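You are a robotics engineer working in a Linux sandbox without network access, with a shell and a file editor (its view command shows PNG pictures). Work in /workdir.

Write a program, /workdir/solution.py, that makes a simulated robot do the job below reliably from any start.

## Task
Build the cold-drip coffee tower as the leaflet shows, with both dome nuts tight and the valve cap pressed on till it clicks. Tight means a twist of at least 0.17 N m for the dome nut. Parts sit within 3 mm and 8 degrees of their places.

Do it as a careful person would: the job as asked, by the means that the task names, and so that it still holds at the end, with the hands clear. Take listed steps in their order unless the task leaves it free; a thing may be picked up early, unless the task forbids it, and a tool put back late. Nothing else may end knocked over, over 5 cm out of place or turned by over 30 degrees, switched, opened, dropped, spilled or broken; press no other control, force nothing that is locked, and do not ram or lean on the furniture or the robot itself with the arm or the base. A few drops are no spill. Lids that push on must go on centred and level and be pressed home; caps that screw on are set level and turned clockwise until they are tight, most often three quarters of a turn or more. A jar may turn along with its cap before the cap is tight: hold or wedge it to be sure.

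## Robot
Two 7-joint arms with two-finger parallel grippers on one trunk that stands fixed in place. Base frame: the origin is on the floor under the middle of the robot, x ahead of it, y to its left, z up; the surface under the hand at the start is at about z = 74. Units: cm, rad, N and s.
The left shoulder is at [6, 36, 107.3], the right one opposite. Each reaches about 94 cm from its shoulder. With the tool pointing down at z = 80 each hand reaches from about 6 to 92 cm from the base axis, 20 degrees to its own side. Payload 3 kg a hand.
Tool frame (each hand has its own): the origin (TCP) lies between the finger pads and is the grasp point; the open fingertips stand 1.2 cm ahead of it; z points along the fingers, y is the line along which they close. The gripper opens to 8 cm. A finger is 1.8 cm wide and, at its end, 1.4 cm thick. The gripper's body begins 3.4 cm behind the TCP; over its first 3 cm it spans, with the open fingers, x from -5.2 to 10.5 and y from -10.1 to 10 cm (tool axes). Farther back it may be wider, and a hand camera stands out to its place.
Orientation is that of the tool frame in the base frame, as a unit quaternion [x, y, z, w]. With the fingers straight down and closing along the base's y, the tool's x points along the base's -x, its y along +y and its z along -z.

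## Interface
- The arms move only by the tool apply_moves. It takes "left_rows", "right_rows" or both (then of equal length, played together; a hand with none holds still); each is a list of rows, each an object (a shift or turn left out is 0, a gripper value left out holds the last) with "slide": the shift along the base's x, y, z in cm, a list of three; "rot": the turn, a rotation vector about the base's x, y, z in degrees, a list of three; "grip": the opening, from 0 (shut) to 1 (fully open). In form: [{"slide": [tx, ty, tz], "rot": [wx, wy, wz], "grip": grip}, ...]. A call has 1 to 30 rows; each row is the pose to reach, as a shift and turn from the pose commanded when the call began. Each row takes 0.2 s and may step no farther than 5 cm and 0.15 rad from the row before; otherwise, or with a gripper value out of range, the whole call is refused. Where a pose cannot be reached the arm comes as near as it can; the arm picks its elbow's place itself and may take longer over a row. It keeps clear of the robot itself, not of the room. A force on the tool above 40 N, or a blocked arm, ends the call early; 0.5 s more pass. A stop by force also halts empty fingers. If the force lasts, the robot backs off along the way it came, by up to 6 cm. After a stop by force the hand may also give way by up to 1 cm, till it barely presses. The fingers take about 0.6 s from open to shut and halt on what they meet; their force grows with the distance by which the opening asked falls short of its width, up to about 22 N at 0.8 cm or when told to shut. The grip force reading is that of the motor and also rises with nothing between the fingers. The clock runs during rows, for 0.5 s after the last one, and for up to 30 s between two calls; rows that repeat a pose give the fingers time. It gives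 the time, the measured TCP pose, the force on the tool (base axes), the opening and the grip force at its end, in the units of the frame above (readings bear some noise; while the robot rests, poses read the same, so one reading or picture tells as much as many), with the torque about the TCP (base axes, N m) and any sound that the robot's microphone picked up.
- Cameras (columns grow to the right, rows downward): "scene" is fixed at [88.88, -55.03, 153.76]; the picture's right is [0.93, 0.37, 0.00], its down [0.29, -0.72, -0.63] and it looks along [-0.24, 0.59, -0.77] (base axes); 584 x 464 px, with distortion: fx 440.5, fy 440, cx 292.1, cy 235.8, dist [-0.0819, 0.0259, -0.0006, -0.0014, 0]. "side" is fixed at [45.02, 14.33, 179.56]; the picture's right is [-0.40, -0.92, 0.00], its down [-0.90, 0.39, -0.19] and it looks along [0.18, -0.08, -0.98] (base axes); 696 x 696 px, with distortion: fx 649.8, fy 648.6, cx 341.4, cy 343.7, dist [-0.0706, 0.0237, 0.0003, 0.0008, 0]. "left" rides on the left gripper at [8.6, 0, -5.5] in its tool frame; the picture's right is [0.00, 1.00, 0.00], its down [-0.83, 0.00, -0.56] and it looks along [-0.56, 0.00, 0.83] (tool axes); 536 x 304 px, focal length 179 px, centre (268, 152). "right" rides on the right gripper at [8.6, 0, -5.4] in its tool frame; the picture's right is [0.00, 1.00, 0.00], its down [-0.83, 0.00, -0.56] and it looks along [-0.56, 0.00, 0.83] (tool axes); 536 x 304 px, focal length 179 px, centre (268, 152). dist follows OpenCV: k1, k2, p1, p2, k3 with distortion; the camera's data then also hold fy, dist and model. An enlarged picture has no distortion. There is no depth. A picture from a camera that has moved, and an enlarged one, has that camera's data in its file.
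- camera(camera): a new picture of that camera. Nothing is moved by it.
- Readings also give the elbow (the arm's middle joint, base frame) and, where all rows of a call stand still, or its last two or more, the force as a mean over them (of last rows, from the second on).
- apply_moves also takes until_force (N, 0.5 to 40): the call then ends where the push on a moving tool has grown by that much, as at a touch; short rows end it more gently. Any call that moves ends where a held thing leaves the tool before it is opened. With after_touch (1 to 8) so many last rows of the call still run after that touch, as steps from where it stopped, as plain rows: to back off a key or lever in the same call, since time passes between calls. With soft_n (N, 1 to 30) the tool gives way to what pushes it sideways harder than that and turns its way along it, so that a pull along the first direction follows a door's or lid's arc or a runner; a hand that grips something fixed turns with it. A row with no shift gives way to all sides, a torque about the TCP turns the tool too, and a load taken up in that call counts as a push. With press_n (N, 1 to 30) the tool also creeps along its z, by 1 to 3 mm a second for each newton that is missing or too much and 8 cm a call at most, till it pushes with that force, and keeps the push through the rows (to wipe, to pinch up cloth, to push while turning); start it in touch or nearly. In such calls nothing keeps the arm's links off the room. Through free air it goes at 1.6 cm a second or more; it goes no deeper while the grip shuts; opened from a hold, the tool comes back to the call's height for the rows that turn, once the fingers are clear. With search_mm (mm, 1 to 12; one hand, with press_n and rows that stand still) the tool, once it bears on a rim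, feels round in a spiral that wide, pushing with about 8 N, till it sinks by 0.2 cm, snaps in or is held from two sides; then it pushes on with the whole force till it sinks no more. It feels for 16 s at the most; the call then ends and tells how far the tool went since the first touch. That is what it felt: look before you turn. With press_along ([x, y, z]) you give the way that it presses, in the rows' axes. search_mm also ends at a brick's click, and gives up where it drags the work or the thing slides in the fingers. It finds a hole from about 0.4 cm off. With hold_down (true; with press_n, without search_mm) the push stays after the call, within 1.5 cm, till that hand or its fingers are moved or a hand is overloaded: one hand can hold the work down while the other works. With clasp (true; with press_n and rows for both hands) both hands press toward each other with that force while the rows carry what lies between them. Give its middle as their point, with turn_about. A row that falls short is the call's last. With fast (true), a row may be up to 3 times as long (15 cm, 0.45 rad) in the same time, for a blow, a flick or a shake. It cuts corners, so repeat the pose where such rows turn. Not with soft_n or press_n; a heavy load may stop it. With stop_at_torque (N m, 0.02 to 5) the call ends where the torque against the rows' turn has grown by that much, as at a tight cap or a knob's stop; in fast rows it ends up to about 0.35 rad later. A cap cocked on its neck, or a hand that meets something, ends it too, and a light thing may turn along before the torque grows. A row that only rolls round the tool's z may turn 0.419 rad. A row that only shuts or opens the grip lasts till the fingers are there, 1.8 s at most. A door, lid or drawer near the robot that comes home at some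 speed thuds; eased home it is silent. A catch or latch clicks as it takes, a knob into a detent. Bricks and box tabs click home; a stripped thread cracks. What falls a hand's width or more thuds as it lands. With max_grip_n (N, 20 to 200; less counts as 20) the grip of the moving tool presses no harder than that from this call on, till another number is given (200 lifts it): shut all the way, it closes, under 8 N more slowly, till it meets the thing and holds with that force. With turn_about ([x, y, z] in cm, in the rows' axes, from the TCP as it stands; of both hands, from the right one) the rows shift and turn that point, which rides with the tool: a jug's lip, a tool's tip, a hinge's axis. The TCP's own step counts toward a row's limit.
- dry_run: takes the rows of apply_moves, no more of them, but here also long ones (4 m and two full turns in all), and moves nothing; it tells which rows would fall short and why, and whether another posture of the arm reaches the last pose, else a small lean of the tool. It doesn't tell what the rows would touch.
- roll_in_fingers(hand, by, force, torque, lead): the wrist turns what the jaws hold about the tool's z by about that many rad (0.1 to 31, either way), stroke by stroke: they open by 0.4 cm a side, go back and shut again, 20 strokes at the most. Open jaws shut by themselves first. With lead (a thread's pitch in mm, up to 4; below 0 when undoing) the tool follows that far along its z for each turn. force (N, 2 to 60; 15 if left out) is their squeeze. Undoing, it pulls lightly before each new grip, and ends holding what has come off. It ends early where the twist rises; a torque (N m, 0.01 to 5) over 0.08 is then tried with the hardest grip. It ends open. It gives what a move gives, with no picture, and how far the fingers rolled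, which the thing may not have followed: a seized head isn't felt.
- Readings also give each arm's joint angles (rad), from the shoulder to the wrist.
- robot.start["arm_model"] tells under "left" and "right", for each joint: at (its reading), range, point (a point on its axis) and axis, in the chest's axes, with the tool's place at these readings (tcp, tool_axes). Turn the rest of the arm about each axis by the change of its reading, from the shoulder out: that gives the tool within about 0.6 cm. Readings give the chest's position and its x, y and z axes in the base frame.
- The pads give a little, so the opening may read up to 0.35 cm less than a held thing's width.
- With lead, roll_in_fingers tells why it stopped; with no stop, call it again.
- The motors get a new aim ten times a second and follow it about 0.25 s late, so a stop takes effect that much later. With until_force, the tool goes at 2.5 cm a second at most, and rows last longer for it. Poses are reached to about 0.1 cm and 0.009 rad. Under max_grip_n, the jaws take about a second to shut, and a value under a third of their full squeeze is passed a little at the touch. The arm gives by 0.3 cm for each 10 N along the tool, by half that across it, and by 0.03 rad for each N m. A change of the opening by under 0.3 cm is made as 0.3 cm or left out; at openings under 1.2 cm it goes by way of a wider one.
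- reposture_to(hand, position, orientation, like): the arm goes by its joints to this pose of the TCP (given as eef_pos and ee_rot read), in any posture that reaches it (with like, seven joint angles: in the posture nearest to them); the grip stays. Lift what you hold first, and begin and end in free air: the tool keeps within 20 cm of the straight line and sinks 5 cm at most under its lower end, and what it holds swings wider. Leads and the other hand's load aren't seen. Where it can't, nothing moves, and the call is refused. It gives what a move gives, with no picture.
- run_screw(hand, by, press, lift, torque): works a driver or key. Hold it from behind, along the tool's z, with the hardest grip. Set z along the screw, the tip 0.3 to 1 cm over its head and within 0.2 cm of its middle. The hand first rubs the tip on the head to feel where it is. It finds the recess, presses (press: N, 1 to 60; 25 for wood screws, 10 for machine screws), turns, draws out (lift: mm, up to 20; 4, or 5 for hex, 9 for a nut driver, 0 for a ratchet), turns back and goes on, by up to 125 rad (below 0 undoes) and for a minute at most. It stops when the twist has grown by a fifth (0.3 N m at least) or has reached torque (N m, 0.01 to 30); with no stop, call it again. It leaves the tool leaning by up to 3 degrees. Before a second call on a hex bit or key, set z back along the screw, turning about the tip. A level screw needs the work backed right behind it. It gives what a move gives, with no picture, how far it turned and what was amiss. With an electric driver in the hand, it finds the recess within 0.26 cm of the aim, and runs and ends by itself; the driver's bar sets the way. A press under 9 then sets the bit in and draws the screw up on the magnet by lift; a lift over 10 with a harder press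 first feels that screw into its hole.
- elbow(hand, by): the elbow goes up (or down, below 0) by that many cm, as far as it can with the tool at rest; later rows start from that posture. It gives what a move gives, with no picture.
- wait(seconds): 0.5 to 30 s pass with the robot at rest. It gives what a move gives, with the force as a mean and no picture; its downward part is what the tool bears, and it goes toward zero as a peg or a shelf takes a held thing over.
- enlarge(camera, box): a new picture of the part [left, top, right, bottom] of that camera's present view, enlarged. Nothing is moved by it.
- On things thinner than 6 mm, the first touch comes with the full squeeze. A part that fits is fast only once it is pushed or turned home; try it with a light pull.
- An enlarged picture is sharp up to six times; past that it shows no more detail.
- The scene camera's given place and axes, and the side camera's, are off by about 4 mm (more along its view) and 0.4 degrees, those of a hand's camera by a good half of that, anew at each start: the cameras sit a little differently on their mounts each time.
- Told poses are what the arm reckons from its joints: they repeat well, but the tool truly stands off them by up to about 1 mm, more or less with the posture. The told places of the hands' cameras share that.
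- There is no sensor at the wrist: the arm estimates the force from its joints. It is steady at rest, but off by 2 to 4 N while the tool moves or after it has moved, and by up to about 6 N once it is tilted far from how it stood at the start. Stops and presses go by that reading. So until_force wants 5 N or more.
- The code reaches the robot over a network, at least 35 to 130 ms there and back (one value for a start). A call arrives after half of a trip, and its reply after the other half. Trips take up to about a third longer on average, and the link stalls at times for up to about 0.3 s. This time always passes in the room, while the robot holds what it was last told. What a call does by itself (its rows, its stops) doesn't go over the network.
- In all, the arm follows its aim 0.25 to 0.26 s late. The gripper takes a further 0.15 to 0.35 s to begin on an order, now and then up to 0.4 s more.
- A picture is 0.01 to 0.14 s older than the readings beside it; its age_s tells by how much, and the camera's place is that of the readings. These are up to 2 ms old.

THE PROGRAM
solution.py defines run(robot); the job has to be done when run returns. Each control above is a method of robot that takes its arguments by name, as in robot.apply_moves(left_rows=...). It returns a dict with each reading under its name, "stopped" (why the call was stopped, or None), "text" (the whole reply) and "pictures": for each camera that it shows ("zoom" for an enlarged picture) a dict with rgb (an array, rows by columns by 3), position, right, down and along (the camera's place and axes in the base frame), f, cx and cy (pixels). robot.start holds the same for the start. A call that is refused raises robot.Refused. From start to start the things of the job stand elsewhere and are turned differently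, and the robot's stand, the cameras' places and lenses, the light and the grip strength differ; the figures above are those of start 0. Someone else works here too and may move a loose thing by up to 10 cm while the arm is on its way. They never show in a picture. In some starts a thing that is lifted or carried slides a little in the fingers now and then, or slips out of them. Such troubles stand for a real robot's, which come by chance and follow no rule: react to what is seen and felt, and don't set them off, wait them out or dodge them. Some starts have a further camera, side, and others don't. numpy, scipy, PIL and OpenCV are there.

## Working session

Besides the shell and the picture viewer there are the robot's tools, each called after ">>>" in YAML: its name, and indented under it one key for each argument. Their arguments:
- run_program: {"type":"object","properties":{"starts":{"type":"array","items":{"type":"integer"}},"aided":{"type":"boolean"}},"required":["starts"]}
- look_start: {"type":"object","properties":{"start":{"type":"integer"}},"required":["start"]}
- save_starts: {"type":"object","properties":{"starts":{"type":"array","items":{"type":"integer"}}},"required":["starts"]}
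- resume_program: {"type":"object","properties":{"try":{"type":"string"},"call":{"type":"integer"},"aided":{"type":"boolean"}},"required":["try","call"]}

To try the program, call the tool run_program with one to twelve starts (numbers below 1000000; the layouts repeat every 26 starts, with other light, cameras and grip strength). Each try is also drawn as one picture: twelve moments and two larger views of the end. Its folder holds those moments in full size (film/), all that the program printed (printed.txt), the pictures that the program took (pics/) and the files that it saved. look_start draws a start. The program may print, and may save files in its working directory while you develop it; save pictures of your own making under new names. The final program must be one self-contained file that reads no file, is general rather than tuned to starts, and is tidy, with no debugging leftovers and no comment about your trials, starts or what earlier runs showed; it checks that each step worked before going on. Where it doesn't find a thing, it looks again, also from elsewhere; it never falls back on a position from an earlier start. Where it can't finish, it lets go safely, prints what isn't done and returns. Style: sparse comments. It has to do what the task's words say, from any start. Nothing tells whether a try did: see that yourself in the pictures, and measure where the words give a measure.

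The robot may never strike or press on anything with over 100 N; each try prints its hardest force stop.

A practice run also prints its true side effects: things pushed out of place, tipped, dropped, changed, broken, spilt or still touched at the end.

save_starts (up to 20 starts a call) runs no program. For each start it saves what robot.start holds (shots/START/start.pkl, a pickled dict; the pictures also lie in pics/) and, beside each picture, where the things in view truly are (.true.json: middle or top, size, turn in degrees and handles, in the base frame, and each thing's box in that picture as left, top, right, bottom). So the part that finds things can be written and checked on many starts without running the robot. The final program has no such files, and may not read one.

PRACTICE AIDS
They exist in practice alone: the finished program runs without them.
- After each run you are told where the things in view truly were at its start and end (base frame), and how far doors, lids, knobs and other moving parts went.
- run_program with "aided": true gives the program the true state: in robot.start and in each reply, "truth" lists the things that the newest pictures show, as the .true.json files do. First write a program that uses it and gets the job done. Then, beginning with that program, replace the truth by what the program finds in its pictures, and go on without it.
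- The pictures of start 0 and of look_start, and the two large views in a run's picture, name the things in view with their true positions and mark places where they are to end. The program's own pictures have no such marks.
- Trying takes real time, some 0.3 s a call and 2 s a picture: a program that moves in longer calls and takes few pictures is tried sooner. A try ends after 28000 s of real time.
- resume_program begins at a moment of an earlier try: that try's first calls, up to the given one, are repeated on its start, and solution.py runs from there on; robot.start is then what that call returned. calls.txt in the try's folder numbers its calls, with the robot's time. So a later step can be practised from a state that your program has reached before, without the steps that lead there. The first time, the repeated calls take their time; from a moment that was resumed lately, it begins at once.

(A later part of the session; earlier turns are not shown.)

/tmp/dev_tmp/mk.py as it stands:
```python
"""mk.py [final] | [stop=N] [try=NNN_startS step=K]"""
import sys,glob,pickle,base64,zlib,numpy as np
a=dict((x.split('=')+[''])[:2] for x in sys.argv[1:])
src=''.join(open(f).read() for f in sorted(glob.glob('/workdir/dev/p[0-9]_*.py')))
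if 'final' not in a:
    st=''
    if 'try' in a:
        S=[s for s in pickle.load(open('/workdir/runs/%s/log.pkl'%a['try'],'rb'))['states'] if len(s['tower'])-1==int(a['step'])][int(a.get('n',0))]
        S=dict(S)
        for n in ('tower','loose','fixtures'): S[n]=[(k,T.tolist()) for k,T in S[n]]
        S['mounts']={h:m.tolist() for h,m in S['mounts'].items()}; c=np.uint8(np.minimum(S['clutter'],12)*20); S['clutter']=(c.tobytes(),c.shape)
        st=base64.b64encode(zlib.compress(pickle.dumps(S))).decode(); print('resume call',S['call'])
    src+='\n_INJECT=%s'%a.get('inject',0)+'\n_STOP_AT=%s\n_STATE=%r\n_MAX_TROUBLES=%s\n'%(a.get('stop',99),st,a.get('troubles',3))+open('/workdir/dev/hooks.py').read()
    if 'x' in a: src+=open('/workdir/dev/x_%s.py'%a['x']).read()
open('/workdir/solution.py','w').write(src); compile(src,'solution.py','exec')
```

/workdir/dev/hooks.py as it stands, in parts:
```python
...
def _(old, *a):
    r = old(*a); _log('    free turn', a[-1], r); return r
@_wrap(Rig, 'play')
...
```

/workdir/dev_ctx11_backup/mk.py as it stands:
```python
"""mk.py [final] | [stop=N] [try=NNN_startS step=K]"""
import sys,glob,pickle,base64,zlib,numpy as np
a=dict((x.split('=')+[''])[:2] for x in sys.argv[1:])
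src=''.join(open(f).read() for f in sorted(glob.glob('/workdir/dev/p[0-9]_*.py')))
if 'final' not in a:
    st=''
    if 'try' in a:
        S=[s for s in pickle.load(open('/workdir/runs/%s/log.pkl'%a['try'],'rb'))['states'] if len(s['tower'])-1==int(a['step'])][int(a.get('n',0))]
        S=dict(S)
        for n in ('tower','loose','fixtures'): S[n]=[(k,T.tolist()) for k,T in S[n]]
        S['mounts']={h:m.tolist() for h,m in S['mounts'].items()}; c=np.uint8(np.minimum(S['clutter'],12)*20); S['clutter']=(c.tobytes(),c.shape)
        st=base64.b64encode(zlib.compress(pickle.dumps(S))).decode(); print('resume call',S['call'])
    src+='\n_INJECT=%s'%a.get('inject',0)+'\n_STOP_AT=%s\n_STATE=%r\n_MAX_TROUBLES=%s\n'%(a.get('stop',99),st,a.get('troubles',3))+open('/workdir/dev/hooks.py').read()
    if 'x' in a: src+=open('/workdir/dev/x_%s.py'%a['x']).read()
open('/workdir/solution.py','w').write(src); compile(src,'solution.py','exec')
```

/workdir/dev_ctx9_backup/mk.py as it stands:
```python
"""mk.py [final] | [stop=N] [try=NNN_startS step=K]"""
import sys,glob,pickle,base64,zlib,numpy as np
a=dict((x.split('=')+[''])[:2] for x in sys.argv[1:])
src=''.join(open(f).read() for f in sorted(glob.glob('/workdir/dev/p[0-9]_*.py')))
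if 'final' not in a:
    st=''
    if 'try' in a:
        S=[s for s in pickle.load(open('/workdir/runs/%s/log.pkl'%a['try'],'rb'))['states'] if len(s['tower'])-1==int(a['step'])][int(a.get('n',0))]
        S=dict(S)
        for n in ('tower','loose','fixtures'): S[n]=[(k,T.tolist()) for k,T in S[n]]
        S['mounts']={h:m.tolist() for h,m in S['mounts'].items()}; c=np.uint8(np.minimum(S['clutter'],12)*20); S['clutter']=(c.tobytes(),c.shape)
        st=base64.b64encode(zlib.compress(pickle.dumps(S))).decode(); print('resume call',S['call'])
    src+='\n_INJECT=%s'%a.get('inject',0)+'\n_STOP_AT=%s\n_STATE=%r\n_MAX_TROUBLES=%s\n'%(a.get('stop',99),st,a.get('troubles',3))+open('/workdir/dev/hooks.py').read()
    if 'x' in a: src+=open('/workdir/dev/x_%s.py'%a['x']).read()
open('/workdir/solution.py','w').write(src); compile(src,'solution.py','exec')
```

```bash
cd /workdir; cat dev/p1_geom.py dev/p2_parts.py
```

```text
"""Builds the cold-drip coffee tower with two arms. Units: cm, degrees, N."""
from collections import Counter
from contextlib import suppress
from copy import copy
from dataclasses import dataclass, replace
from functools import cache
from itertools import accumulate, product

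import cv2
import numpy as np
from scipy.spatial.distance import cdist
from scipy.spatial.transform import Rotation

TABLE = 74.0
HANDS = ('left', 'right')
X, Y, Z = np.eye(3)
DOWN = np.diag([-1.0, 1.0, -1.0])
CAMERA_AT, CAMERA_AXIS = np.array([8.6, 0, -5.5]), np.array([-0.562, 0, 0.827])


class Trouble(Exception):
    """A step did not work out."""


# ---------------------------------------------------------------- geometry

def unit(v):
    return v / (np.linalg.norm(v, axis=-1, keepdims=True) + 1e-12)


def spin(axis, degrees):
    return Rotation.from_rotvec(np.multiply.outer(np.radians(degrees), axis)).as_matrix()


def pose(p=(0, 0, 0), R=np.eye(3)):
    T = np.zeros(np.broadcast_shapes(np.shape(p)[:-1], np.shape(R)[:-2]) + (4, 4))
    T[..., :3, :3], T[..., :3, 3], T[..., 3, 3] = R, p, 1
    return T


def inverse(T):
    R = np.swapaxes(T[..., :3, :3], -1, -2)
    return pose(-(R @ T[..., :3, 3:])[..., 0], R)


def carry(T, points):
    return np.asarray(points, float) @ np.swapaxes(T[..., :3, :3], -1, -2) + (
        T[..., None, :3, 3] if np.ndim(points) > 1 else T[..., :3, 3])


def shifted(T, by):
    return pose(T[..., :3, 3] + by, T[..., :3, :3])


def lifted(T, z):
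    return shifted(T, max(z - T[2, 3], 0) * Z)


def turned(T, R, about):
    return pose(R @ (T[:3, 3] - about) + about, R @ T[:3, :3])


def rotvec(R):
    return Rotation.from_matrix(R.reshape(-1, 3, 3)).as_rotvec().reshape(R.shape[:-1])


def difference(A, B):
    """Shift and rotation vector that lead from pose A to pose B."""
    return B[..., :3, 3] - A[..., :3, 3], rotvec(B[..., :3, :3] @ np.swapaxes(A[..., :3, :3], -1, -2))


def between(A, B, share):
    d, w = difference(A, B)
    return pose(A[:3, 3] + np.outer(share, d), Rotation.from_rotvec(np.outer(share, w)).as_matrix() @ A[:3, :3])


def angle(a, b):
    return np.degrees(np.arccos(np.clip(np.sum(unit(a) * unit(b), -1), -1, 1)))


def yaw_of(T):
    return np.degrees(np.arctan2(T[1, 0], T[0, 0]))


@dataclass(frozen=True)
class Solid:
    """Upright prism with half sides a, b and corner radius r. Its edges say what a picture
    shows of it: t(op), b(ottom), s(ides), or only its o(utline)."""
    a: float
    b: float
    r: float
    z0: float
    z1: float
    tone: str
    edges: str = 'tbs'
    x: float = 0.0
    y: float = 0.0
    holes: tuple = ()

    @property
    def clear(self):
        return self.tone == 'glass' or self.tone in RINGS

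    def rim(self, step):
        """Points round the prism, with their outward normals."""
        a, b, points, normals = self.a - self.r, self.b - self.r, [], []
        corners = np.array([[a, b], [-a, b], [-a, -b], [a, -b], [a, b]])
        for k in range(4):
            n = int(np.ceil(self.r * np.pi / 2 / min(step, 0.3 * self.r + 1e-6)))
            m = int(np.ceil(np.abs(corners[k + 1] - corners[k]).sum() / step))
            share = np.r_[np.zeros(n), (np.arange(m) + 0.5) / max(m, 1)]
            phi = np.pi / 2 * (k + np.r_[(np.arange(n) + 0.5) / max(n, 1), np.ones(m)])
            normals.append(np.c_[np.cos(phi), np.sin(phi)])
            points.append(corners[k] + np.outer(share, corners[k + 1] - corners[k]) + self.r * normals[-1])
        return np.vstack(points) + (self.x, self.y), np.vstack(normals)

    def distance(self, points):
        d = np.abs(points[..., :2] - (self.x, self.y)) - (self.a - self.r, self.b - self.r)
        side = np.hypot(*np.moveaxis(np.maximum(d, 0), -1, 0)) + np.minimum(d.max(-1), 0) - self.r
        end = np.maximum(self.z0 - points[..., 2], points[..., 2] - self.z1)
        return np.hypot(np.maximum(side, 0), np.maximum(end, 0)) + np.minimum(np.maximum(side, end), 0)

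    def span(self, eye, rays, grow):
        """Where the rays from the eye enter and leave the prism."""
        sides = 20 if self.r else 4
        phi = np.arange(sides) * 2 * np.pi / sides
        normals = np.vstack([np.c_[np.cos(phi), np.sin(phi), 0 * phi], Z, -Z])
        reach = np.abs(normals[:-2, :2]) @ (self.a - self.r, self.b - self.r) + 0.988 * self.r
        room = np.r_[reach, self.z1, -self.z0] + grow - normals @ (eye - (self.x, self.y, 0))
        rate = rays @ normals.T
        t = room / np.where(np.abs(rate) < 1e-9, 1e-9, rate)
        return np.where(rate <= -1e-9, t, 0).max(1), np.where(rate > -1e-9, t, np.inf).min(1)

    def blocks(self, eye, rays, grow, end=1.0):
        enter, leave = self.span(eye, rays, grow)
        leave = np.minimum(leave, end)
        hit = enter < leave
        for hole in self.holes:
            first, last = hole.span(eye, rays, 0.05)
            hit &= (first > enter) | (last < leave)
        return hit


def block(a, b, z0, z1, tone, edges='tbs', r=0.0, **more):
    return Solid(a, b, r, z0, z1, tone, edges, **more)


def disc(r, z0, z1, tone, edges='tbs', **more):
    return Solid(r, r, r, z0, z1, tone, edges, **more)


# ---------------------------------------------------------------- the kit

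POST_X = 6.8
NOZZLE = (disc(0.35, 0, 0.8, 'brass', 'o'), disc(1.35, 1.15, 2.6, 'brass', 'bs'))
SHAPES = {
    'base': (block(9.5, 5, 0.08, 2.8, 'white', holes=(disc(3.05, 2.3, 2.8, '', 't'),)),
             block(0.5, 0.5, 2.8, 4.2, 'brass', x=POST_X), block(0.5, 0.5, 2.8, 4.2, 'brass', x=-POST_X)),
    'flask': (disc(2.9, 0.1, 5.6, 'glass', 'bs'), disc(2.92, 4.4, 4.9, 'green', 'tb'),
              disc(2.35, 5.6, 7.8, 'glass', 't')),
    'funnel': (disc(1.95, 0, 0.2, 'white', '', holes=(disc(0.45, 0, 0.2, '', 't'),)),
               disc(2.6, 0.85, 1.62, 'white', 'o', holes=(disc(2.3, 0.85, 1.62, '', ''),))),
    'lower post': (block(1, 1, 0.08, 11.0, 'dark'), block(0.5, 0.5, 11.0, 13.7, 'dark', 'ts')),
    'shelf': (block(8.5, 2.8, 0, 1.2, 'dark', r=0.9, holes=(
        disc(1.46, 0, 1.2, ''), block(0.62, 0.62, 0, 1.2, '', x=POST_X), block(0.62, 0.62, 0, 1.2, '', x=-POST_X))),),
    'glass': NOZZLE + (disc(2.6, 2.6, 8.4, 'glass'), disc(2.62, 6.95, 7.4, 'red', 'tb')),
    'filter': (disc(2.2, 0, 0.6, 'grain', 'o'), disc(0.3, 0.6, 3.1, 'white', ''), disc(0.68, 3.1, 4.42, 'black', 'o')),
    'sieve': (disc(2.2, 0, 0.6, 'white', ''), disc(2.75, 0.6, 1.46, 'white', holes=(disc(2.45, 0.8, 1.46, '', 't'),))),
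    'upper post': (block(1, 1, 0.08, 10.0, 'dark'), block(0.5, 0.5, 10.0, 11.0, 'dark', 'ts'),
                   disc(0.25, 11.0, 12.2, 'brass', 'ts')),
    'nut': (disc(1.22, 0.04, 1.33, 'brass', 'o'), disc(0.9, 1.33, 1.55, 'brass', 'o'), disc(0.4, 1.55, 1.8, 'brass', '')),
    'tank': NOZZLE + (disc(2.9, 2.6, 9.6, 'glass'), disc(2.92, 8.0, 8.5, 'blue', 'tb')),
    'needle': (disc(0.36, 0.6, 5.8, 'brass', 's'), disc(0.57, 5.9, 10.5, 'brass', 'o'),
               disc(0.45, 10.5, 10.8, 'brass', 't'), disc(0.15, 0, 0.6, 'brass', 'b')),
    'lid': (disc(2.52, 0, 0.7, 'dark', 'o', holes=(disc(0.68, 0, 0.7, '', ''),)),
            disc(2.9, 0.7, 1.6, 'dark', holes=(disc(0.68, 0.7, 1.6, '', 't'),))),
    'cap': (disc(1.2, 0, 1.8, 'black'),),
    'holder': (block(8.5, 3.5, 0, 3.5, 'oak', holes=(disc(1.45, 0, 3.5, '', 't', x=4.6),
                                                     disc(1.45, 0, 3.5, '', 't', x=-4.6))),),
    'rest': (block(0.5, 7.85, 0, 1.4, 'oak', x=4.1), block(0.5, 7.85, 0, 1.4, 'oak', x=-4.1),
             block(3.6, 0.8, 0, 0.6, 'oak')),
    'rack': (block(11.3, 3.2, 0, 1.0, 'oak'), block(2.1, 3.2, 1.0, 3.5, 'oak', x=9.2),
             *(block(0.5, 0.5, 1.0, 2.4, '', '', x=x) for x in (-9.2, -4.6, 0.0, 4.6))),
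    'leaflet': (block(14.85, 21, 0, 0.1, 'white', 't'), block(9, 19, -12, -0.2, '', '')),
}
RACKED = (('lower post', -9.2, 1.0), ('lower post', -4.6, 1.0), ('upper post', 0.0, 1.0),
          ('upper post', 4.6, 1.0), ('needle', 9.3, 0.4))
SHAPES['full rack'] = SHAPES['rack'][:2] + tuple(replace(s, x=x, z0=max(s.z0 + z, 1.0), z1=s.z1 + z + 0.1)
                                                 for kind, x, z in RACKED for s in SHAPES[kind])
ROUND = ('flask', 'funnel', 'glass', 'filter', 'sieve', 'nut', 'tank', 'needle', 'lid', 'cap')
VESSELS = ('glass', 'tank')
RINGS = ('green', 'blue', 'red')
# The flat parts, each with a circle that shows on its underside only: its radius and its depth.
UNDERSIDES = {'nut': (0.44, 0), 'cap': (0.6, 0.1), 'lid': (2.34, 0), 'funnel': (0.45, 0), 'sieve': (2.18, 0)}


@dataclass(frozen=True)
class Grip:
    """How a part is held, how far it goes into its seat, and how far above that it is let go."""
    width: float
    heights: tuple
    depth: float
    gap: float = 1.6
    offsets: tuple = (0,)
    drop: float = 0.0
    stand: float = 0.0


GRIPS = {
    'flask': Grip(5.8, (5.0, 5.6, 3.5), 1.2), 'funnel': Grip(5.2, (1.6, 1.9), 0.8),
    'lower post': Grip(2.0, (10.6, 8.0), 1.5, 1.0), 'shelf': Grip(5.6, (1.45, 1.7, 2.0), 2.7, 0.9, (0, 3, -3, 6, -6)),
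    'glass': Grip(5.2, (6.8, 7.6, 3.8), 2.6), 'filter': Grip(1.36, (4.7, 5.0), 3.4, 0.9, drop=2.1),
    'sieve': Grip(5.5, (1.55, 1.85), 0.6), 'upper post': Grip(2.0, (9.5, 7.0), 1.5, 1.0),
    'nut': Grip(2.5, (1.62, 1.78), 1.0, 1.2, stand=0.65), 'tank': Grip(5.8, (8.0, 8.8, 3.8), 2.6),
    'needle': Grip(1.2, (10.2, 8.5), 8.4, 1.2), 'lid': Grip(5.8, (1.95, 2.15), 3.1),
    'cap': Grip(2.4, (1.45, 1.75), 1.0, stand=0.6),
}
# The leaflet's steps: each part with its place over the base, along it and above the table.
STEPS = (('flask', 0, 2.3), ('funnel', 0, 9.3), ('lower post', 1, 2.8), ('lower post', -1, 2.8),
         ('shelf', 0, 13.8), ('glass', 0, 12.4), ('filter', 0, 15.45), ('sieve', 0, 20.2),
         ('upper post', 1, 15.0), ('upper post', -1, 15.0), ('shelf', 0, 25.0), ('nut', 1, 26.2),
         ('nut', -1, 26.2), ('tank', 0, 23.6), ('needle', 0, 24.8), ('lid', 0, 32.5), ('cap', 0, 34.6))
# What each step's part is set on, counted from the base as 0.
PARENTS = ((0,), (1,), (0,), (0,), (3, 4), (5,), (6,), (6,), (5,), (5,), (9, 10), (9,), (10,), (11,), (14,),
           (15, 14), (15,))


def together(one, another, within=1.5):
    return np.linalg.norm(one.centre - another.centre) < within


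class Body:
    """A thing with its pose, and the pose from which it was last picked up. Its worth is the merit
    that it had when it was found: 0 where it is known by touch, and infinite where it is in doubt."""

    def __init__(self, kind, T=None, solids=None):
        self.kind, self.T, self.origin, self.worth = kind, T, T, 0.95
        self.solids = solids or SHAPES[kind]
        self.height = max(s.z1 for s in self.solids)
        self.width = max(np.hypot(abs(s.x) + s.a - s.r, abs(s.y) + s.b - s.r) + s.r for s in self.solids)
        self.radius = np.hypot(self.width, self.height / 2)
        self.ringed = any(s.tone in RINGS for s in self.solids)

    def at(self, T):
        return Body(self.kind, T, self.solids)

    @property
    def centre(self):
        return self.T[:3, 3] + self.T[:3, 2] * self.height / 2

    @property
    def fair_share(self):
        """The least share of its edges that pictures bear out where the body truly is."""
        return 0.3 if any(s.tone in ('glass', 'grain') for s in self.solids) else 0.42

    def distance(self, points):
        local = (points - self.T[:3, 3]) @ self.T[:3, :3]
        return np.min([solid.distance(local) for solid in self.solids], 0)

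    def skin(self):
        return np.vstack([carry(self.T, np.insert(s.rim(1.5)[0][::2 if s.r == s.a else 1], 2, z, 1))
                          for s in self.solids for z in np.linspace(s.z0, s.z1, 2 + int((s.z1 - s.z0) / 2.5))])

    def hull(self, solid, step=2.0, grow=0.0):
        xy, normal = solid.rim(step)
        if not solid.r:
            xy, normal = np.array(list(product((1, -1), (1, -1)))), 0
            xy = xy * (solid.a + grow, solid.b + grow) + (solid.x, solid.y)
        return carry(self.T, [[*p, z] for p in xy + grow * normal for z in (solid.z0, solid.z1)])

    def hides(self, eye, points, grow=-0.04, end=1.0, glass=False):
        hit, middle = np.zeros(len(points), bool), self.centre - eye
        near = np.square(unit(points - eye) @ middle) > middle @ middle - (self.radius + 0.5) ** 2
        if near.any():
            back = inverse(self.T)
            for solid in self.solids:
                if glass or not solid.clear:
                    hit[near] |= solid.blocks(carry(back, eye), (points[near] - eye) @ self.T[:3, :3], grow, end)
        return hit

    def edges(self, eye, step):
        """The edges seen from the eye: points, outward directions, tones, and which lie on the outline."""
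        local, found = carry(inverse(self.T), eye), []

        def add(s, points, along, middle):
            out = unit(np.cross(along, points - local))
            out *= np.sign(np.sum(out * (points - middle), 1, keepdims=True) + 1e-9)
            found.append((points, out, np.full(len(points), s.tone, 'U5'), np.full(len(points), s.edges == 'o')))

        for s in self.solids + tuple(hole for s in self.solids for hole in s.holes):
            middle, (xy, normal) = np.array([s.x, s.y, (s.z0 + s.z1) / 2]), s.rim(step)
            for letter, z in (('t', s.z1), ('b', s.z0)):
                if letter in s.edges or s.edges == 'o':
                    add(s, np.c_[xy, np.full(len(xy), z)], np.c_[-normal[:, 1], normal[:, 0], 0 * xy[:, 0]], middle)
            if ('s' in s.edges or s.edges == 'o') and s.r in (0, s.a):
                feet = np.array(list(product((s.a, -s.a), (s.b, -s.b))))
                if s.r:
                    to = local[:2] - middle[:2]
                    phi = np.arctan2(to[1], to[0]) + np.array([1, -1]) * np.arccos(s.r / max(s.r, np.hypot(*to)))
                    feet = s.r * np.c_[np.cos(phi), np.sin(phi)]
                seen = (s.z1 - s.z0) * max(np.sin(np.radians(angle(local - middle, Z))), 0.2)
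                zs = np.linspace(s.z0, s.z1, 2 * int(np.ceil(seen / step)) + 1)[1::2]
                add(s, np.array([[x + s.x, y + s.y, z] for x, y in feet for z in zs]), Z, middle)
        points, out, tone, smooth = (np.concatenate(part) for part in zip(*found))
        points, out = carry(self.T, points), out @ self.T[:3, :3].T
        outline = ~self.hides(eye, points + 0.05 * out, 0, np.inf, glass=True)
        keep = (outline | ~smooth) & ~self.hides(eye, points)
        return points[keep], out[keep], tone[keep], outline[keep]
```

```bash
cd /workdir; cat dev/p8_world.py
```

```text
# ---------------------------------------------------------------- keeping track of things

SURVEY = (((46, 40), (46, -8)), ((46, 8), (46, -42)), ((66, 4), (66, -40)), ((66, 40), (66, -4)))
SURVEY_SHIFTS = np.array([(0, 0), (-6, 6), (-3, -6)])
KIT = ('base', 'full rack', 'leaflet', 'shelf', 'shelf', 'rest', 'holder', 'tank', 'glass', 'flask', 'lid', 'funnel',
       'sieve', 'filter', 'cap', 'nut', 'nut')


class World:
    """What is known of the table, and the moves that keep clear of it."""

    def __init__(self, robot):
        self.rig = Rig(robot)
        self.tower, self.loose, self.fixtures, self.missing, self.phantoms = [], [], [], [], []
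        self.clutter, self.area, self.before, self.held, self.grasped = None, None, None, {}, None

    def bodies(self, *but):
        return [body for body in self.tower + self.loose + self.fixtures if body not in but]

    def round_about(self, *but):
        """All that may hide a thing."""
        return self.bodies(*but) + self.in_hands()

    def scene(self, hand, *but):
        idle = other(hand)
        balls = self.rig.arms[idle].all_balls(self.rig.joints(idle), self.rig.width(idle))
        return Scene(self.bodies(*but), balls, self.clutter)

    def travel(self, hand, goal, opening=None):
        rig, balls = self.rig, hand_balls(max(opening or 0, self.rig.width(hand)))
        if hand in self.held:
            part, hold = self.held[hand]
            balls = np.vstack([balls, np.insert(part.at(inverse(hold)).skin(), 3, 0, 1)])
        for T in rig.arms[hand].route(rig.joints(hand), rig.tool(hand), goal, self.scene(hand), balls):
            rig.move(hand, T, opening, 3.0 if hand in self.held else 4.5)

    def park(self, hand):
        rig, arm = self.rig, self.rig.arms[hand]
        if not rig.parked(hand) or rig.width(hand) < 7.5:
            self.travel(hand, arm.home, 8.0)
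        if np.abs(rig.joints(hand) - arm.home_joints).max() > 0.15:
            rig.reposture(hand)

    def photograph(self, shift):
        """Views of the whole table, by hand."""
        rig, views = self.rig, {hand: [] for hand in HANDS}
        z = max([112] + [body.T[2, 3] + body.height + 6 for body in self.tower])
        rig.move_both({hand: lifted(rig.tool(hand), z) for hand in HANDS})
        for spots in SURVEY:
            rig.move_both({hand: pose(np.r_[spot + shift, z], DOWN) for hand, spot in zip(HANDS, spots)})
            for hand in HANDS:
                views[hand].append(rig.panorama(hand))
        rig.move_both({hand: lifted(rig.arms[hand].home, z) for hand in HANDS})
        for hand in HANDS:
            self.park(hand)
        return views

    def calibrate(self, hand, base, wide):
        rig, close = self.rig, []
        near, far = (vantages(rig.arms[hand], base.centre, distance, self.scene(hand), 3) for distance in (27, 41))
        for T in near + far[::-1]:
            self.travel(hand, T)
            close.append(rig.look(hand, base.skin()))
        self.park(hand)
        close.append(rig.look(hand, base.skin()))
        mount, quality = calibrate(base.at(base.T), close + wide, self.bodies(base))
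        if len(close) < 4 or quality < 0.45:
            raise Trouble(f'the {hand} camera could not be calibrated')
        rig.mounts[hand] = mount
        for view in wide:
            view.T = view.told @ mount

    def find(self, views):
        """Looks for the missing things. Of those that were seen before, the surest is taken first."""
        def locate(body):
            return Survey(views, self.bodies(), self.before, self.phantoms).locate(body)

        guesses = {body: locate(body) for body in self.missing if body.T is not None}
        for body in sorted(self.missing, key=lambda body: -guesses[body].worth if guesses.get(body) else 0):
            seen = guesses.get(body)
            if body.T is None or seen and any(together(seen, part, 2.5) for part in self.loose):
                seen = locate(body)
            if seen:
                self.missing.remove(body)
                body.T, body.origin, body.worth = seen.T, seen.T, seen.worth
                if body.kind == 'full rack':
                    self.fixtures.append(Body('rack', body.T))
                    self.loose += [Body(kind, body.T @ pose((x, 0, z))) for kind, x, z in RACKED]
                else:
                    group = self.tower if body.kind == 'base' else self.loose if body.kind in GRIPS else self.fixtures
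                    group.append(body)

    def take_stock(self, views):
        self.tower, self.loose, self.fixtures, self.missing = [], [], [], [Body(kind) for kind in KIT]
        self.find(views)
        if not self.tower:
            raise Trouble('the base is not to be seen')

    def recheck(self, views):
        """Fits all things anew. Parts that no longer show as well as they did count as missing."""
        for body in [self.tower[0]] + [body for body in self.fixtures if body.kind in ('holder', 'rack')]:
            seen = body.at(body.T)
            if refit(seen, views, self.bodies(body)) < 0.4:
                seen = Survey(views, self.bodies(body, *self.tower * (body.kind == 'base'))).locate(body) or body
            if body.kind != 'base':
                body.T = seen.T
            elif np.abs(seen.skin() - body.skin()).max() > 0.5:
                self.move_tower(seen.T @ pose(R=spin(Z, 180 * (seen.T[:, 0] @ body.T[:, 0] < 0))))
        for part in [part for part in self.loose if part.worth]:
            seen = part.at(part.T)
            if part.worth < np.inf and refit(seen, views, self.bodies(part)) > min(part.worth - 0.1, 0.85):
                part.T = seen.T
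            else:
                self.loose.remove(part)
                self.missing.append(part)

    def survey(self, first=0):
        """Looks over the table, and again from elsewhere while a part is missing."""
        for shift in np.roll(SURVEY_SHIFTS, -first, 0):
            by_hand = self.photograph(shift)
            views = by_hand['left'] + by_hand['right']
            if self.area is None:
                self.take_stock(views)
                for hand in HANDS:
                    self.calibrate(hand, self.tower[0], by_hand[hand])
                self.take_stock(views)
                feet = np.vstack([body.skin() for body in self.bodies() if body.kind != 'leaflet'])
                self.area = cv2.convexHull(np.float32(feet[:, :2]))
            else:
                self.recheck(views)
                self.find(views)
            self.clutter = clutter_map(views, self.bodies())
            if all(body.kind in ('rest', 'holder', 'leaflet') for body in self.missing):
                self.before = self.before or Survey(views, [body.at(body.T) for body in self.bodies()])
                break
        for view in self.before.views if self.before else ():
            view.cache.clear()

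    def track_base(self, hand):
        """Follows the base with all that stands on it, if the camera has it in view."""
        base = self.tower[0]
        if self.rig.sees(hand, base.skin()):
            seen, view, others = base.at(base.T), self.rig.look(hand, base.skin()), self.round_about(base)
            share = fit(seen, [view], others, motions_at(base.centre, [0.7 * Z], [0.2 * X, 0.2 * Y]), 0.5)
            if share > 0.3:
                self.move_tower(seen.T)
            elif share < 0.2 and len(view.edges(base, others, 0.3)[0]) > 100:
                raise Trouble('the base is no longer where it was')

    def move_tower(self, T):
        move = T @ inverse(self.tower[0].T)
        for body in self.tower:
            body.T = move @ body.T

    def in_hands(self):
        return [part.at(self.rig.tool(hand) @ inverse(hold)) for hand, (part, hold) in self.held.items()]

    def track(self, members, views):
        """Fits members of the tower, which may lean and turn a little in their seats."""
        for body in members:
            turns = [] if body.kind == 'base' else [0.8 * X, 0.8 * Y]
            turns += [] if body.kind in ROUND else [(1.5 if body.kind == 'upper post' else 0.7) * Z]
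            seen = body.at(body.T)
            motions = motions_at(body.T[:3, 3], turns, [0.1 * X, 0.1 * Y])
            guesses = leanings(body) if body is self.tower[-1] else []
            if best_fit(seen, guesses, views, self.round_about(body), motions, 0.3) > 0.25:
                body.T = seen.T

    def track_held(self, hand, views):
        """Fits the part in the fingers. It stays square between the pads, but may slide and swing there."""
        (part, hold), tool = self.held[hand], self.rig.tool(hand)
        if self.rig.width(hand) < GRIPS[part.kind].width - 0.75:
            raise Trouble(f'the {part.kind} has slid down to its narrow end')
        across, closing, along = tool[:3, :3].T
        down, large = closing * closing[2] - Z, part.radius > 2
        motions = motions_at(tool[:3, 3], [(2 if large else 0.7) * closing, 0.25 * across],
                             [0.3 * down, 0.06 * across, 0.06 * along])
        sunk, side, swing = ((0, 0.6, 1.2, -0.6, 1.9), (0, 0.6, -0.6), (0, 8, -8, 17, -17, 28, -28, 42, -42))
        likely = product(sunk[:3], side[:1], swing[:3 if large else 1])
        unlikely = product(sunk, side, swing) if large else product(sunk[:2], side[:1], swing)
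        for slips in (list(likely)[1:], list(unlikely)[1:]):
            part.T = tool @ inverse(hold)
            guesses = [shifted(turned(part.T, spin(closing, swing), tool[:3, 3]), sunk * down + side * np.cross(closing, down))
                       for sunk, side, swing in slips] + [tool @ inverse(self.grasped)]
            handicaps = [0.15 if side or swing else 0.1 for _, side, swing in slips] + [0.01]
            share = best_fit(part, guesses, views, self.bodies(), motions, 0.35, handicaps)
            if share > part.fair_share - 0.08:
                break
        if share < 0.2:
            raise Trouble(f'the {part.kind} is not seen in the fingers')
        self.held[hand] = part, inverse(part.T) @ tool
```

```bash
cd /workdir; cat dev/p4_find.py
```

```text
# ---------------------------------------------------------------- finding things

CELL = 0.4
WORKTOP = (34, 106, -56, 58)
# The ways in which things are first looked for: roll, pitch and height over the table.
UPRIGHT = ((0, 0, 0),)
VESSEL_RESTS = ((0, 0, 0.4), (0, 55, 0), (0, 90, 0))
POST_RESTS = ((0, 0, 0), (0, 0, 1.0), (0, 0, 2.8))
USUAL_RESTS = {'glass': VESSEL_RESTS, 'tank': VESSEL_RESTS, 'lower post': POST_RESTS, 'upper post': POST_RESTS,
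               'leaflet': ((0, -60, 0),), 'shelf': ((0, 0, 0), (0, 0, 1.4), (0, 8, 0), (20, 0, 0))}
# The pitches at which round and long parts can lie on the bare table.
LYING = {'glass': (55, 90), 'tank': (55, 90), 'needle': (88,), 'filter': (0, 112), 'lower post': (0, 90), 'upper post': (0, 90)}
# The least merit with which a thing counts as found, where that is not the usual.
FAIR_MERIT = {'base': 0.45, 'shelf': 0.5, 'rest': 0.5, 'holder': 0.5, 'glass': 0.55, 'nut': 0.8, 'cap': 0.8}


class Stack:
    """What several views show on level planes over a part of the table: materials and edges,
    less those that were there from the start."""
    MARGIN = 80

    def __init__(self, survey, box):
        self.views, self.covers, self.cache = survey.views, [view.cover(survey.known) for view in survey.views], {}
        self.corner = np.array([box[0], box[2]], float)
        self.shape = int((box[1] - box[0]) / CELL), int((box[3] - box[2]) / CELL)
        self.before = survey.before and Stack(Survey(survey.before.views, survey.before.known + survey.known), box)

    def level(self, view, image, z, outside=0):
        plane = view.T[:3, :3].T @ np.array([CELL * Y, CELL * X, np.r_[self.corner, z] - view.eye]).T
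        to_pixels = np.vstack([view.f * plane[:2] + np.outer(view.centre, plane[2]), plane[2]])
        return cv2.warpPerspective(image, to_pixels, self.shape[::-1], borderValue=outside,
                                   flags=cv2.WARP_INVERSE_MAP | cv2.INTER_LINEAR)

    def layer(self, tone, z):
        if (tone, z) not in self.cache:
            total, count = 0, np.zeros(self.shape, np.float32)
            for view, cover in zip(self.views, self.covers):
                seen = cv2.erode(np.uint8(self.level(view, cover, z, 999) < z - 0.1), None)
                if tone == 'edge':
                    down, across = np.gradient(self.level(view, view.smooth(2.0), z) / LEVELS, axis=(0, 1))
                    value = np.sum(np.square(down + 1j * across), 2)
                    value /= np.abs(value) + 0.07 ** 2
                else:
                    value = self.level(view, view.tone(tone), z) / np.float32(255)
                total, count = total + value * seen, count + seen
            self.cache[tone, z] = np.pad(total / np.maximum(count, 1.2), self.MARGIN)
            if self.before:
                self.cache[tone, z] -= self.before.layer(tone, z)
                self.before.cache.clear()
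        return self.cache[tone, z]

    def match(self, T, marks):
        """For every shift over the table, how well all that marks a thing shows."""
        total = 0
        for tone, share, points, weights in marks:
            if tone == 'edge':
                weights = np.square(weights @ T[:2, :3].T @ (1, -1j)) / len(weights)
            score = 0
            for (x, y, z), weight in zip(carry(T, points).tolist(), weights.tolist()):
                i, j = self.MARGIN + round(x / CELL), self.MARGIN + round(y / CELL)
                score += weight * self.layer(tone, round(2 * z) / 2)[i:i + self.shape[0], j:j + self.shape[1]]
            total += share * np.sqrt(np.maximum(score.real, 0))
        return np.square(total / sum(mark[1] for mark in marks))


def marks_of(kind):
    """A thing's upper edges, and points just inside and outside it that should and should not have its colour."""
    marks = []
    for s in SHAPES[kind]:
        if s.tone and s.edges:
            share = np.sqrt((s.a + s.b) * max(s.z1 - s.z0, 2.0)).item()
            xy, normal = (part[::2 if s.r == s.a else 1] for part in s.rim(2.0))
            zs = np.arange(s.z1 - min(0.25, (s.z1 - s.z0) / 2), s.z0, -2.5)
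            inset = 0.05 if s.tone in RINGS else min(0.45, 0.6 * s.a)
            points = np.array([[*p, z] for offset in (-inset, 0.8) for p in xy + offset * normal for z in zs])
            marks.append((s.tone, share, points, np.repeat([2, -2], len(points) // 2) / len(points)))
            if s.a > 2 and not s.clear:
                xy, normal = np.hstack([rim.rim(2.0) for rim in (s,) + s.holes])
                marks.append(('edge', 2 * share, np.insert(xy, 2, s.z1, 1), np.insert(normal, 2, 0, 1)))
    total = sum(share for _, share, _, _ in marks)
    return [(tone, share / total, points, weights) for tone, share, points, weights in marks]


def marks_from_above(body):
    """The same for a thing in any pose, from the edges that it shows from above."""
    points, out, tones, outline = body.edges(body.centre + 99 * Z, 0.8)
    points, out, stride = carry(inverse(body.T), points), unit(out * (1, 1, 0)) @ body.T[:3, :3], len(points) // 40 + 1
    marks = [('edge', 1.0, points[::stride], out[::stride])]
    for tone in sorted(set(tones[outline]) - {''}):
        k = np.flatnonzero(outline & (tones == tone))[::stride]
        marks.append((tone, len(k) * stride / outline.sum(), np.vstack([points[k] + way * out[k] for way in (-0.4, 0.6)]),
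                      np.repeat([1, -1], len(k)) / len(k)))
    return marks


def resting(kind, rest, yaw):
    """The thing at rest on the table, with its middle over the origin."""
    roll, pitch, lift = rest
    body = Body(kind, pose(R=spin(Z, yaw) @ spin(Y, pitch) @ spin(X, roll)))
    lowest = min(body.hull(s)[:, 2].min() for s in body.solids if s.tone)
    return body.at(shifted(body.T, np.r_[-body.centre[:2], TABLE + lift - lowest]))


def fallen_rests(kind):
    """The ways in which a thing may lie after a fall: on the table, on other things or against them."""
    if kind == 'shelf':
        return list(product((0, 12, 25, 50, 90), (0, 8, -8, 17, -17), (0, 1.4, 2.8)))
    pitches = np.linspace(1, 179, 19 if Body(kind).height > 10 else 9)
    return list(product((0,), pitches, (0, 1.0, 2.0, 3.2)))


def candidates(kind, stack, rests, fallen):
    found, long = [], Body(kind).height > 10
    for rest in rests:
        if kind == 'leaflet':
            yaws = np.arange(-24, 25, 3)
        elif kind in ROUND:
            yaws = np.arange(0, 360, 8 if long else 15) if 5 < rest[1] < 175 else [0]
        else:
            yaws = np.arange(0, 360 if any(rest[:2]) or 'rack' in kind else 180, 6)
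        level = resting(kind, rest, 0)
        poses, marks = pose(R=spin(Z, yaws)) @ level.T, marks_of(kind)
        if fallen and not level.solids[-1].clear:
            marks = marks_from_above(level) + (marks if long and rest[1] < 45 else [])
        scores = np.array([stack.match(T, marks) for T in poses])
        best = scores.max(0)
        for i, j in np.argwhere((best == cv2.dilate(best, np.ones((9, 9)))) & (best > 0.06)):
            found.append((best[i, j], shifted(poses[scores[:, i, j].argmax()], [*stack.corner + CELL * np.array([i, j]), 0])))
    found.sort(key=lambda pair: -pair[0])
    chosen = []
    for score, T in found[:400]:
        near = [body for body in chosen if np.linalg.norm((body.centre - Body(kind, T).centre)[:2]) < 2.5]
        if score > 0.4 * found[0][0] and len(near) < 8 and len(chosen) < (40 if fallen else 7):
            chosen.append(Body(kind, T))
    return chosen


def freedom(body, rough=1.0):
    """The motions that a thing on the table may need, to come from a guess to its true pose."""
    along, square = body.T[:3, 2], body.kind not in ROUND
    tilt, level = angle(along, Z), unit(np.cross(along, Z) + 1e-6 * X)
    if body.kind == 'shelf':
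        turns, rise = [5 * Z, 6 * body.T[:3, 0], 3 * body.T[:3, 1]], 0.6
    elif tilt < 0.01 or body.kind == 'leaflet':
        turns, rise = [(1.5 if 'post' in body.kind else 4) * Z] * square, 0.4 * (body.kind in VESSELS)
    else:
        turns, rise = [4 * level, 8 * Z if 20 < tilt < 160 else 4 * np.cross(level, along)] + [8 * along] * square, 0.3
    return motions_at(body.centre, rough * np.array(turns), rough * np.array([0.5 * X, 0.5 * Y, rise * Z]))


def merit(body, views, others):
    """How well the pictures bear the body out, by its edges and its colours: about 1 where it truly is."""
    edges, colours, ring = [], [], [0.0]
    for view in views:
        scale = view.scale(body.centre)
        points, uv, normal, tones, outline = view.edges(body, others, 0.3)
        slopes = view.slopes(uv, normal, 8, 1.4 if scale > 25 else 0.9)
        edges += list(nearest_edges(slopes, np.zeros(len(uv)), np.full(len(uv), max(0.07 * scale, 1.0)))[1])
        for tone in set(tones) - {''}:
            if tone in RINGS:
                ring.append(np.mean(sample(view.tone(tone), (uv - 0.2 * scale * normal)[tones == tone])) / 255)
            else:
                inside, outside = (sample(view.tone(tone), uv + way * scale * normal) / 255 for way in (-0.3, 0.3))
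                colours += list((inside - outside)[outline & (tones == tone)])
    if not colours:
        return 0.0
    seen = min(1.0, len(edges) / len(body.edges(views[0].eye, 0.3)[0]))
    ringed = min(1.0, 0.3 + 3 * max(ring)) if body.ringed else 1.0
    return seen * ringed * (np.mean(edges) + 0.7 * np.mean(colours))


def grounded(body, others):
    """The pose of a tilted part, laid on the table where it nearly lies so and touches nothing else."""
    T, tilt = body.T, angle(body.T[:3, 2], Z)
    if body.kind == 'shelf':
        T = turned(T, spin(T[:3, 0], 180 * (tilt > 90)), body.centre)
    elif tilt > 0.01 and body.kind in GRIPS:
        pitch = min(LYING.get(body.kind, (0, 90, 180)), key=lambda pitch: abs(pitch - tilt))
        points = body.skin()
        if abs(pitch - tilt) < (14 if body.radius > 2 else 35) and points[:, 2].min() < TABLE + 0.7 and all(
                other.distance(points).min() > 0.3 for other in others):
            T = turned(T, spin(unit(np.cross(Z, T[:3, 2])), pitch - tilt), body.centre)
            roll = np.degrees(np.arctan2(T[2, 1], T[2, 0])) * (pitch == 90 and body.kind not in ROUND)
            T = shifted(T @ pose(R=spin(Z, (roll + 45) % 90 - 45)), -Z)
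    return shifted(T, max(TABLE - body.at(T).skin()[:, 2].min(), 0) * Z * (body.kind in GRIPS))


def nearest_views(body, views):
    return sorted((view for view in views if view.shows(view.project(body.centre), -20 * body.radius)),
                  key=lambda view: np.linalg.norm(view.eye - body.centre))[:4]


def refit(body, views, others, rough=1.0):
    """Fits a thing on the table to the nearest views that show it, and gives its merit."""
    near = nearest_views(body, views)
    for reach in (0.5, 0.3):
        fit(body, near, others, freedom(body, rough), reach)
    worth = merit(body, [view for view in near if not view.slack.any()], others)
    body.T = grounded(body, others)
    return worth


def turned_over(body):
    return turned(body.T, spin(body.T[:3, 0], 180), body.centre)


def is_mistaken(body, view, others):
    """Whether a close view shows a flat part to lie the other way up than thought."""
    facing, (radius, depth) = angle(body.T[:3, 2], view.eye - body.centre), UNDERSIDES[body.kind]
    above, below = [body.at(T) for T in (body.T, turned_over(body))][::1 if facing < 90 else -1]
    for reach in (0.5, 0.2):
        shares = [fit(seen, [view], others, motions_at(body.centre, shifts=[0.35 * X, 0.35 * Y]), reach)
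                  for seen in (above, below)]
    circle = Body('circle', below.T, (disc(radius, depth, depth + 0.01, '', 'b'),))
    underside = fit(circle, [view], others, motions_at(body.centre, shifts=0.07 * np.eye(3)), 0.12)
    underside += 0.45 * (shares[1] - shares[0])
    in_sight = abs(facing - 90) > 20 and len(view.edges(circle, others, 0.2)[0]) > 8
    return in_sight and (underside > 0.55 if facing < 90 else underside < 0.44)


def is_borne(body, others):
    """Whether the table and the other things could keep the body as it lies."""
    points = body.skin()
    gaps = np.min([points[:, 2] - TABLE] + [0.7 * other.distance(points) for other in others], 0)
    feet = np.float32(points[gaps < 0.35, :2])
    return len(feet) > 0 and gaps.min() > -0.4 and cv2.pointPolygonTest(cv2.convexHull(feet), body.centre[:2], True) > -1.2


def variants(body):
    """Poses that look much like this one."""
    along, level = body.T[:3, 2], unit(np.cross(body.T[:3, 2], Z) + 1e-6 * X)
    if body.kind == 'shelf':
        return [shifted(turned(body.T, spin(body.T[:3, 0], roll), body.centre), rise * Z)
                for roll in (0, 15, -15, 40, -40, 70, -70) for rise in (0, 1.2, -1.2)]
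    if body.radius < 2:
        return [shifted(resting(body.kind, (0, pitch, 0), yaw).T, body.centre * (1, 1, 0) + lift * Z)
                for lift in (0, max(body.centre[2] - TABLE - 1.1, 0))
                for pitch, yaw in [(0, 0), *product((90,), range(0, 360, 30))]]
    slides = (0, 0.1, -0.1, 0.2, -0.2) + (0.5, -0.5) * (body.kind == 'needle')
    return [shifted(turned(body.T, spin(level, flip) @ spin(along, roll), body.centre), slide * body.height * along)
            for flip, slide, roll in product((0, 180) if along[2] < 0.7 else (0,), slides,
                                             (0,) if body.kind in ROUND else (0, 30, -30))]


def truer_pose(body, worth, views, others):
    """Another pose for a small or flat part, if close views show that it does not lie as was thought."""
    rivals = [body.at(T) for T in variants(body)] if body.radius < 2 and worth < 1.2 else []
    worths = [refit(rival, views, others) for rival in rivals]
    if rivals and max(worths) > worth + 0.2:
        return rivals[np.argmax(worths)].T
    return turned_over(body) if body.kind in UNDERSIDES and is_mistaken(body, views[0], others) else None


def tipped(T, leans):
    """An upright part's pose, and the same tipped to all sides by these angles, each with the number of sides."""
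    return [turned(T, spin(spin(Z, way) @ X, lean), carry(T, 1.5 * Z))
            for lean, ways in ((0, 1),) + leans for way in np.arange(ways) * 360 / ways]


def leanings(body):
    """The poses into which a part may tip in its seat: only the needle has much play."""
    upright = pose(body.T[:3, 3] + 1.5 * (body.T[:3, 2] - Z))
    return tipped(upright, ((3.3, 6), (6.5, 10))) if body.kind == 'needle' else []


def lodgings(place):
    """The poses other than the right one in which a part may come to rest when it drops onto its seat."""
    if place.kind == 'needle':
        return [pose(carry(place.T, R @ (tip, 0, 1.7)), R @ spin(Y, lean)) for R in spin(Z, np.arange(0, 360, 20))
                for tip, lean in ((1.2, 9), (0, 19), (-1.2, 28), (-2.5, 35))]
    rises = np.arange(0.7, GRIPS[place.kind].depth + 0.5, 0.7)
    return [shifted(T, rise * Z) for rise in rises for T in tipped(place.T, ((9, 6), (20, 8)))]


@dataclass
class Survey:
    """Views of the whole table with the things that are known in them, the same from the start,
    and the things that a close look has shown not to be where they seemed."""
    views: list
    known: list
    before: 'Survey' = None
    phantoms: list = ()

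    def shows(self, body):
        return merit(body, nearest_views(body, self.views), self.known)

    def distrust(self, body):
        return 0.15 * sum(old.kind == body.kind and together(old, body, 3.0) for old in self.phantoms)

    def judge(self, body):
        """Fits a guess and gives its merit, less where it is unlikely to lie so or is mimicked by the background."""
        worth = refit(body, self.views, self.known)
        if any(other.distance(body.centre) < min(0.3, body.width - 0.9) for other in self.known):
            return 0.0
        if body.kind not in GRIPS or worth < 0.4:
            return worth
        on_rest = body.kind == 'shelf' and body.T[2, 2] > 0.9 and body.centre[2] < TABLE + 2.6
        worth -= 0.2 * (not on_rest and not is_borne(body, self.known)) + 0.12 * (body.T[2, 2] < -0.7)
        lengthwise = 2 * body.radius * body.T[:3, 0 if body.kind == 'shelf' else 2]
        if body.radius > 5 and abs(lengthwise[2]) < 5:
            worth -= max(0.3, *(self.shows(body.at(shifted(body.T, way * lengthwise))) for way in (1, -1))) - 0.3
        if self.before and not any(old.kind == body.kind and together(old, body, 2.0) for old in self.before.known):
            worth -= 1.5 * max(self.before.shows(body) - 0.25, 0)
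        return worth - self.distrust(body)

    def ranked(self, bodies, found=()):
        for body in bodies:
            body.worth = self.judge(body)
        return sorted([*found, *bodies], key=lambda body: -body.worth)

    def search(self, kind, box=WORKTOP, fallen=()):
        """Poses of a thing that is none of the known ones, the likeliest first, each with its merit as its worth."""
        stack = Stack(self if fallen else replace(self, before=None), box)
        found = self.ranked(candidates(kind, stack, fallen or USUAL_RESTS.get(kind, UPRIGHT), bool(fallen)))
        for count in (3, 1) if fallen else (1,) * (kind in VESSELS):
            found = self.ranked([body.at(T) for body in found[:count] for T in variants(body)], found)
        return found

    def lodged(self, place):
        """The likeliest pose of a part that has dropped onto its place: in the seat, askew, or lying beside it."""
        right, askew = ([place.at(T) for T in poses] for poses in ([place.T] + leanings(place), lodgings(place)))
        for body in right + askew:
            body.worth = refit(body, self.views, self.known, 0.6) - self.distrust(body)
        (x, y), floor = place.centre[:2], place.T[2, 3] - TABLE
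        if floor > 5 and all(body.worth < 0.9 for body in right + askew):
            rests = [(roll, pitch, floor + lift) for roll, pitch, lift in fallen_rests(place.kind)]
            askew += self.search(place.kind, (x - 9, x + 9, y - 9, y + 9), rests)
        for body in askew:
            body.worth -= 0.12
        return max(right + askew, key=lambda body: body.worth)

    def locate(self, lost):
        """Looks for a thing as things usually lie, where it was last, fallen near there, and fallen anywhere."""
        fair, boxes = FAIR_MERIT.get(lost.kind, 0.62), [(WORKTOP, 0.15)]
        found = [(body.worth, body) for body in self.search(lost.kind)[:1]]
        if lost.T is not None:
            poses = [lost.T] + tipped(lost.origin, ((7, 6), (15, 12), (24, 18)) * (lost.height > 10))
            found += [(body.worth, body) for body in self.ranked([lost.at(T) for T in poses])]
            x, y = lost.centre[:2]
            boxes.insert(0, ((x - 18, x + 18, y - 18, y + 18), 0.45))
        for box, enough in boxes if lost.kind in GRIPS else ():
            if all(body.worth < fair + enough for _, body in found):
                found += [(body.worth - 0.1, body) for body in self.search(lost.kind, box, fallen_rests(lost.kind))[:1]]
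        return max((pair for pair in found if pair[1].worth > fair), key=lambda pair: pair[0], default=(0, None))[1]


def clutter_map(views, known):
    """For each cell of the table, the distance to the nearest thing on it that is not known."""
    stack, inner = Stack(Survey(views, []), WORKTOP), slice(Stack.MARGIN, -Stack.MARGIN)
    cells = np.insert(stack.corner + CELL * np.moveaxis(np.indices(stack.shape), 0, -1), 2, TABLE + 0.5, -1)
    marked = (stack.layer('table', TABLE + 0.5) < 0.15) | (np.abs(stack.layer('edge', TABLE + 1.5)) > 0.55)
    marked = marked[inner, inner].copy()
    for body in known:
        if body.kind != 'shelf':
            marked &= body.distance(cells) > 1.5 + 0.25 * body.height
    marked = cv2.morphologyEx(np.uint8(marked), cv2.MORPH_OPEN, np.ones((2, 2)))
    return CELL * cv2.distanceTransform(1 - marked, cv2.DIST_L2, 3)
```

```bash
cd /workdir; sed -i "s/r = old(\*a); _log('    free turn', a\[-1\], r); return r/r = old(*a); _log('    free turn', a[-1], r, 'grip', a[0].rig.now[a[1] + '_finger_force']); return r/" dev/hooks.py; python3 dev/mk.py troubles=16
```

```text
(no output)
```

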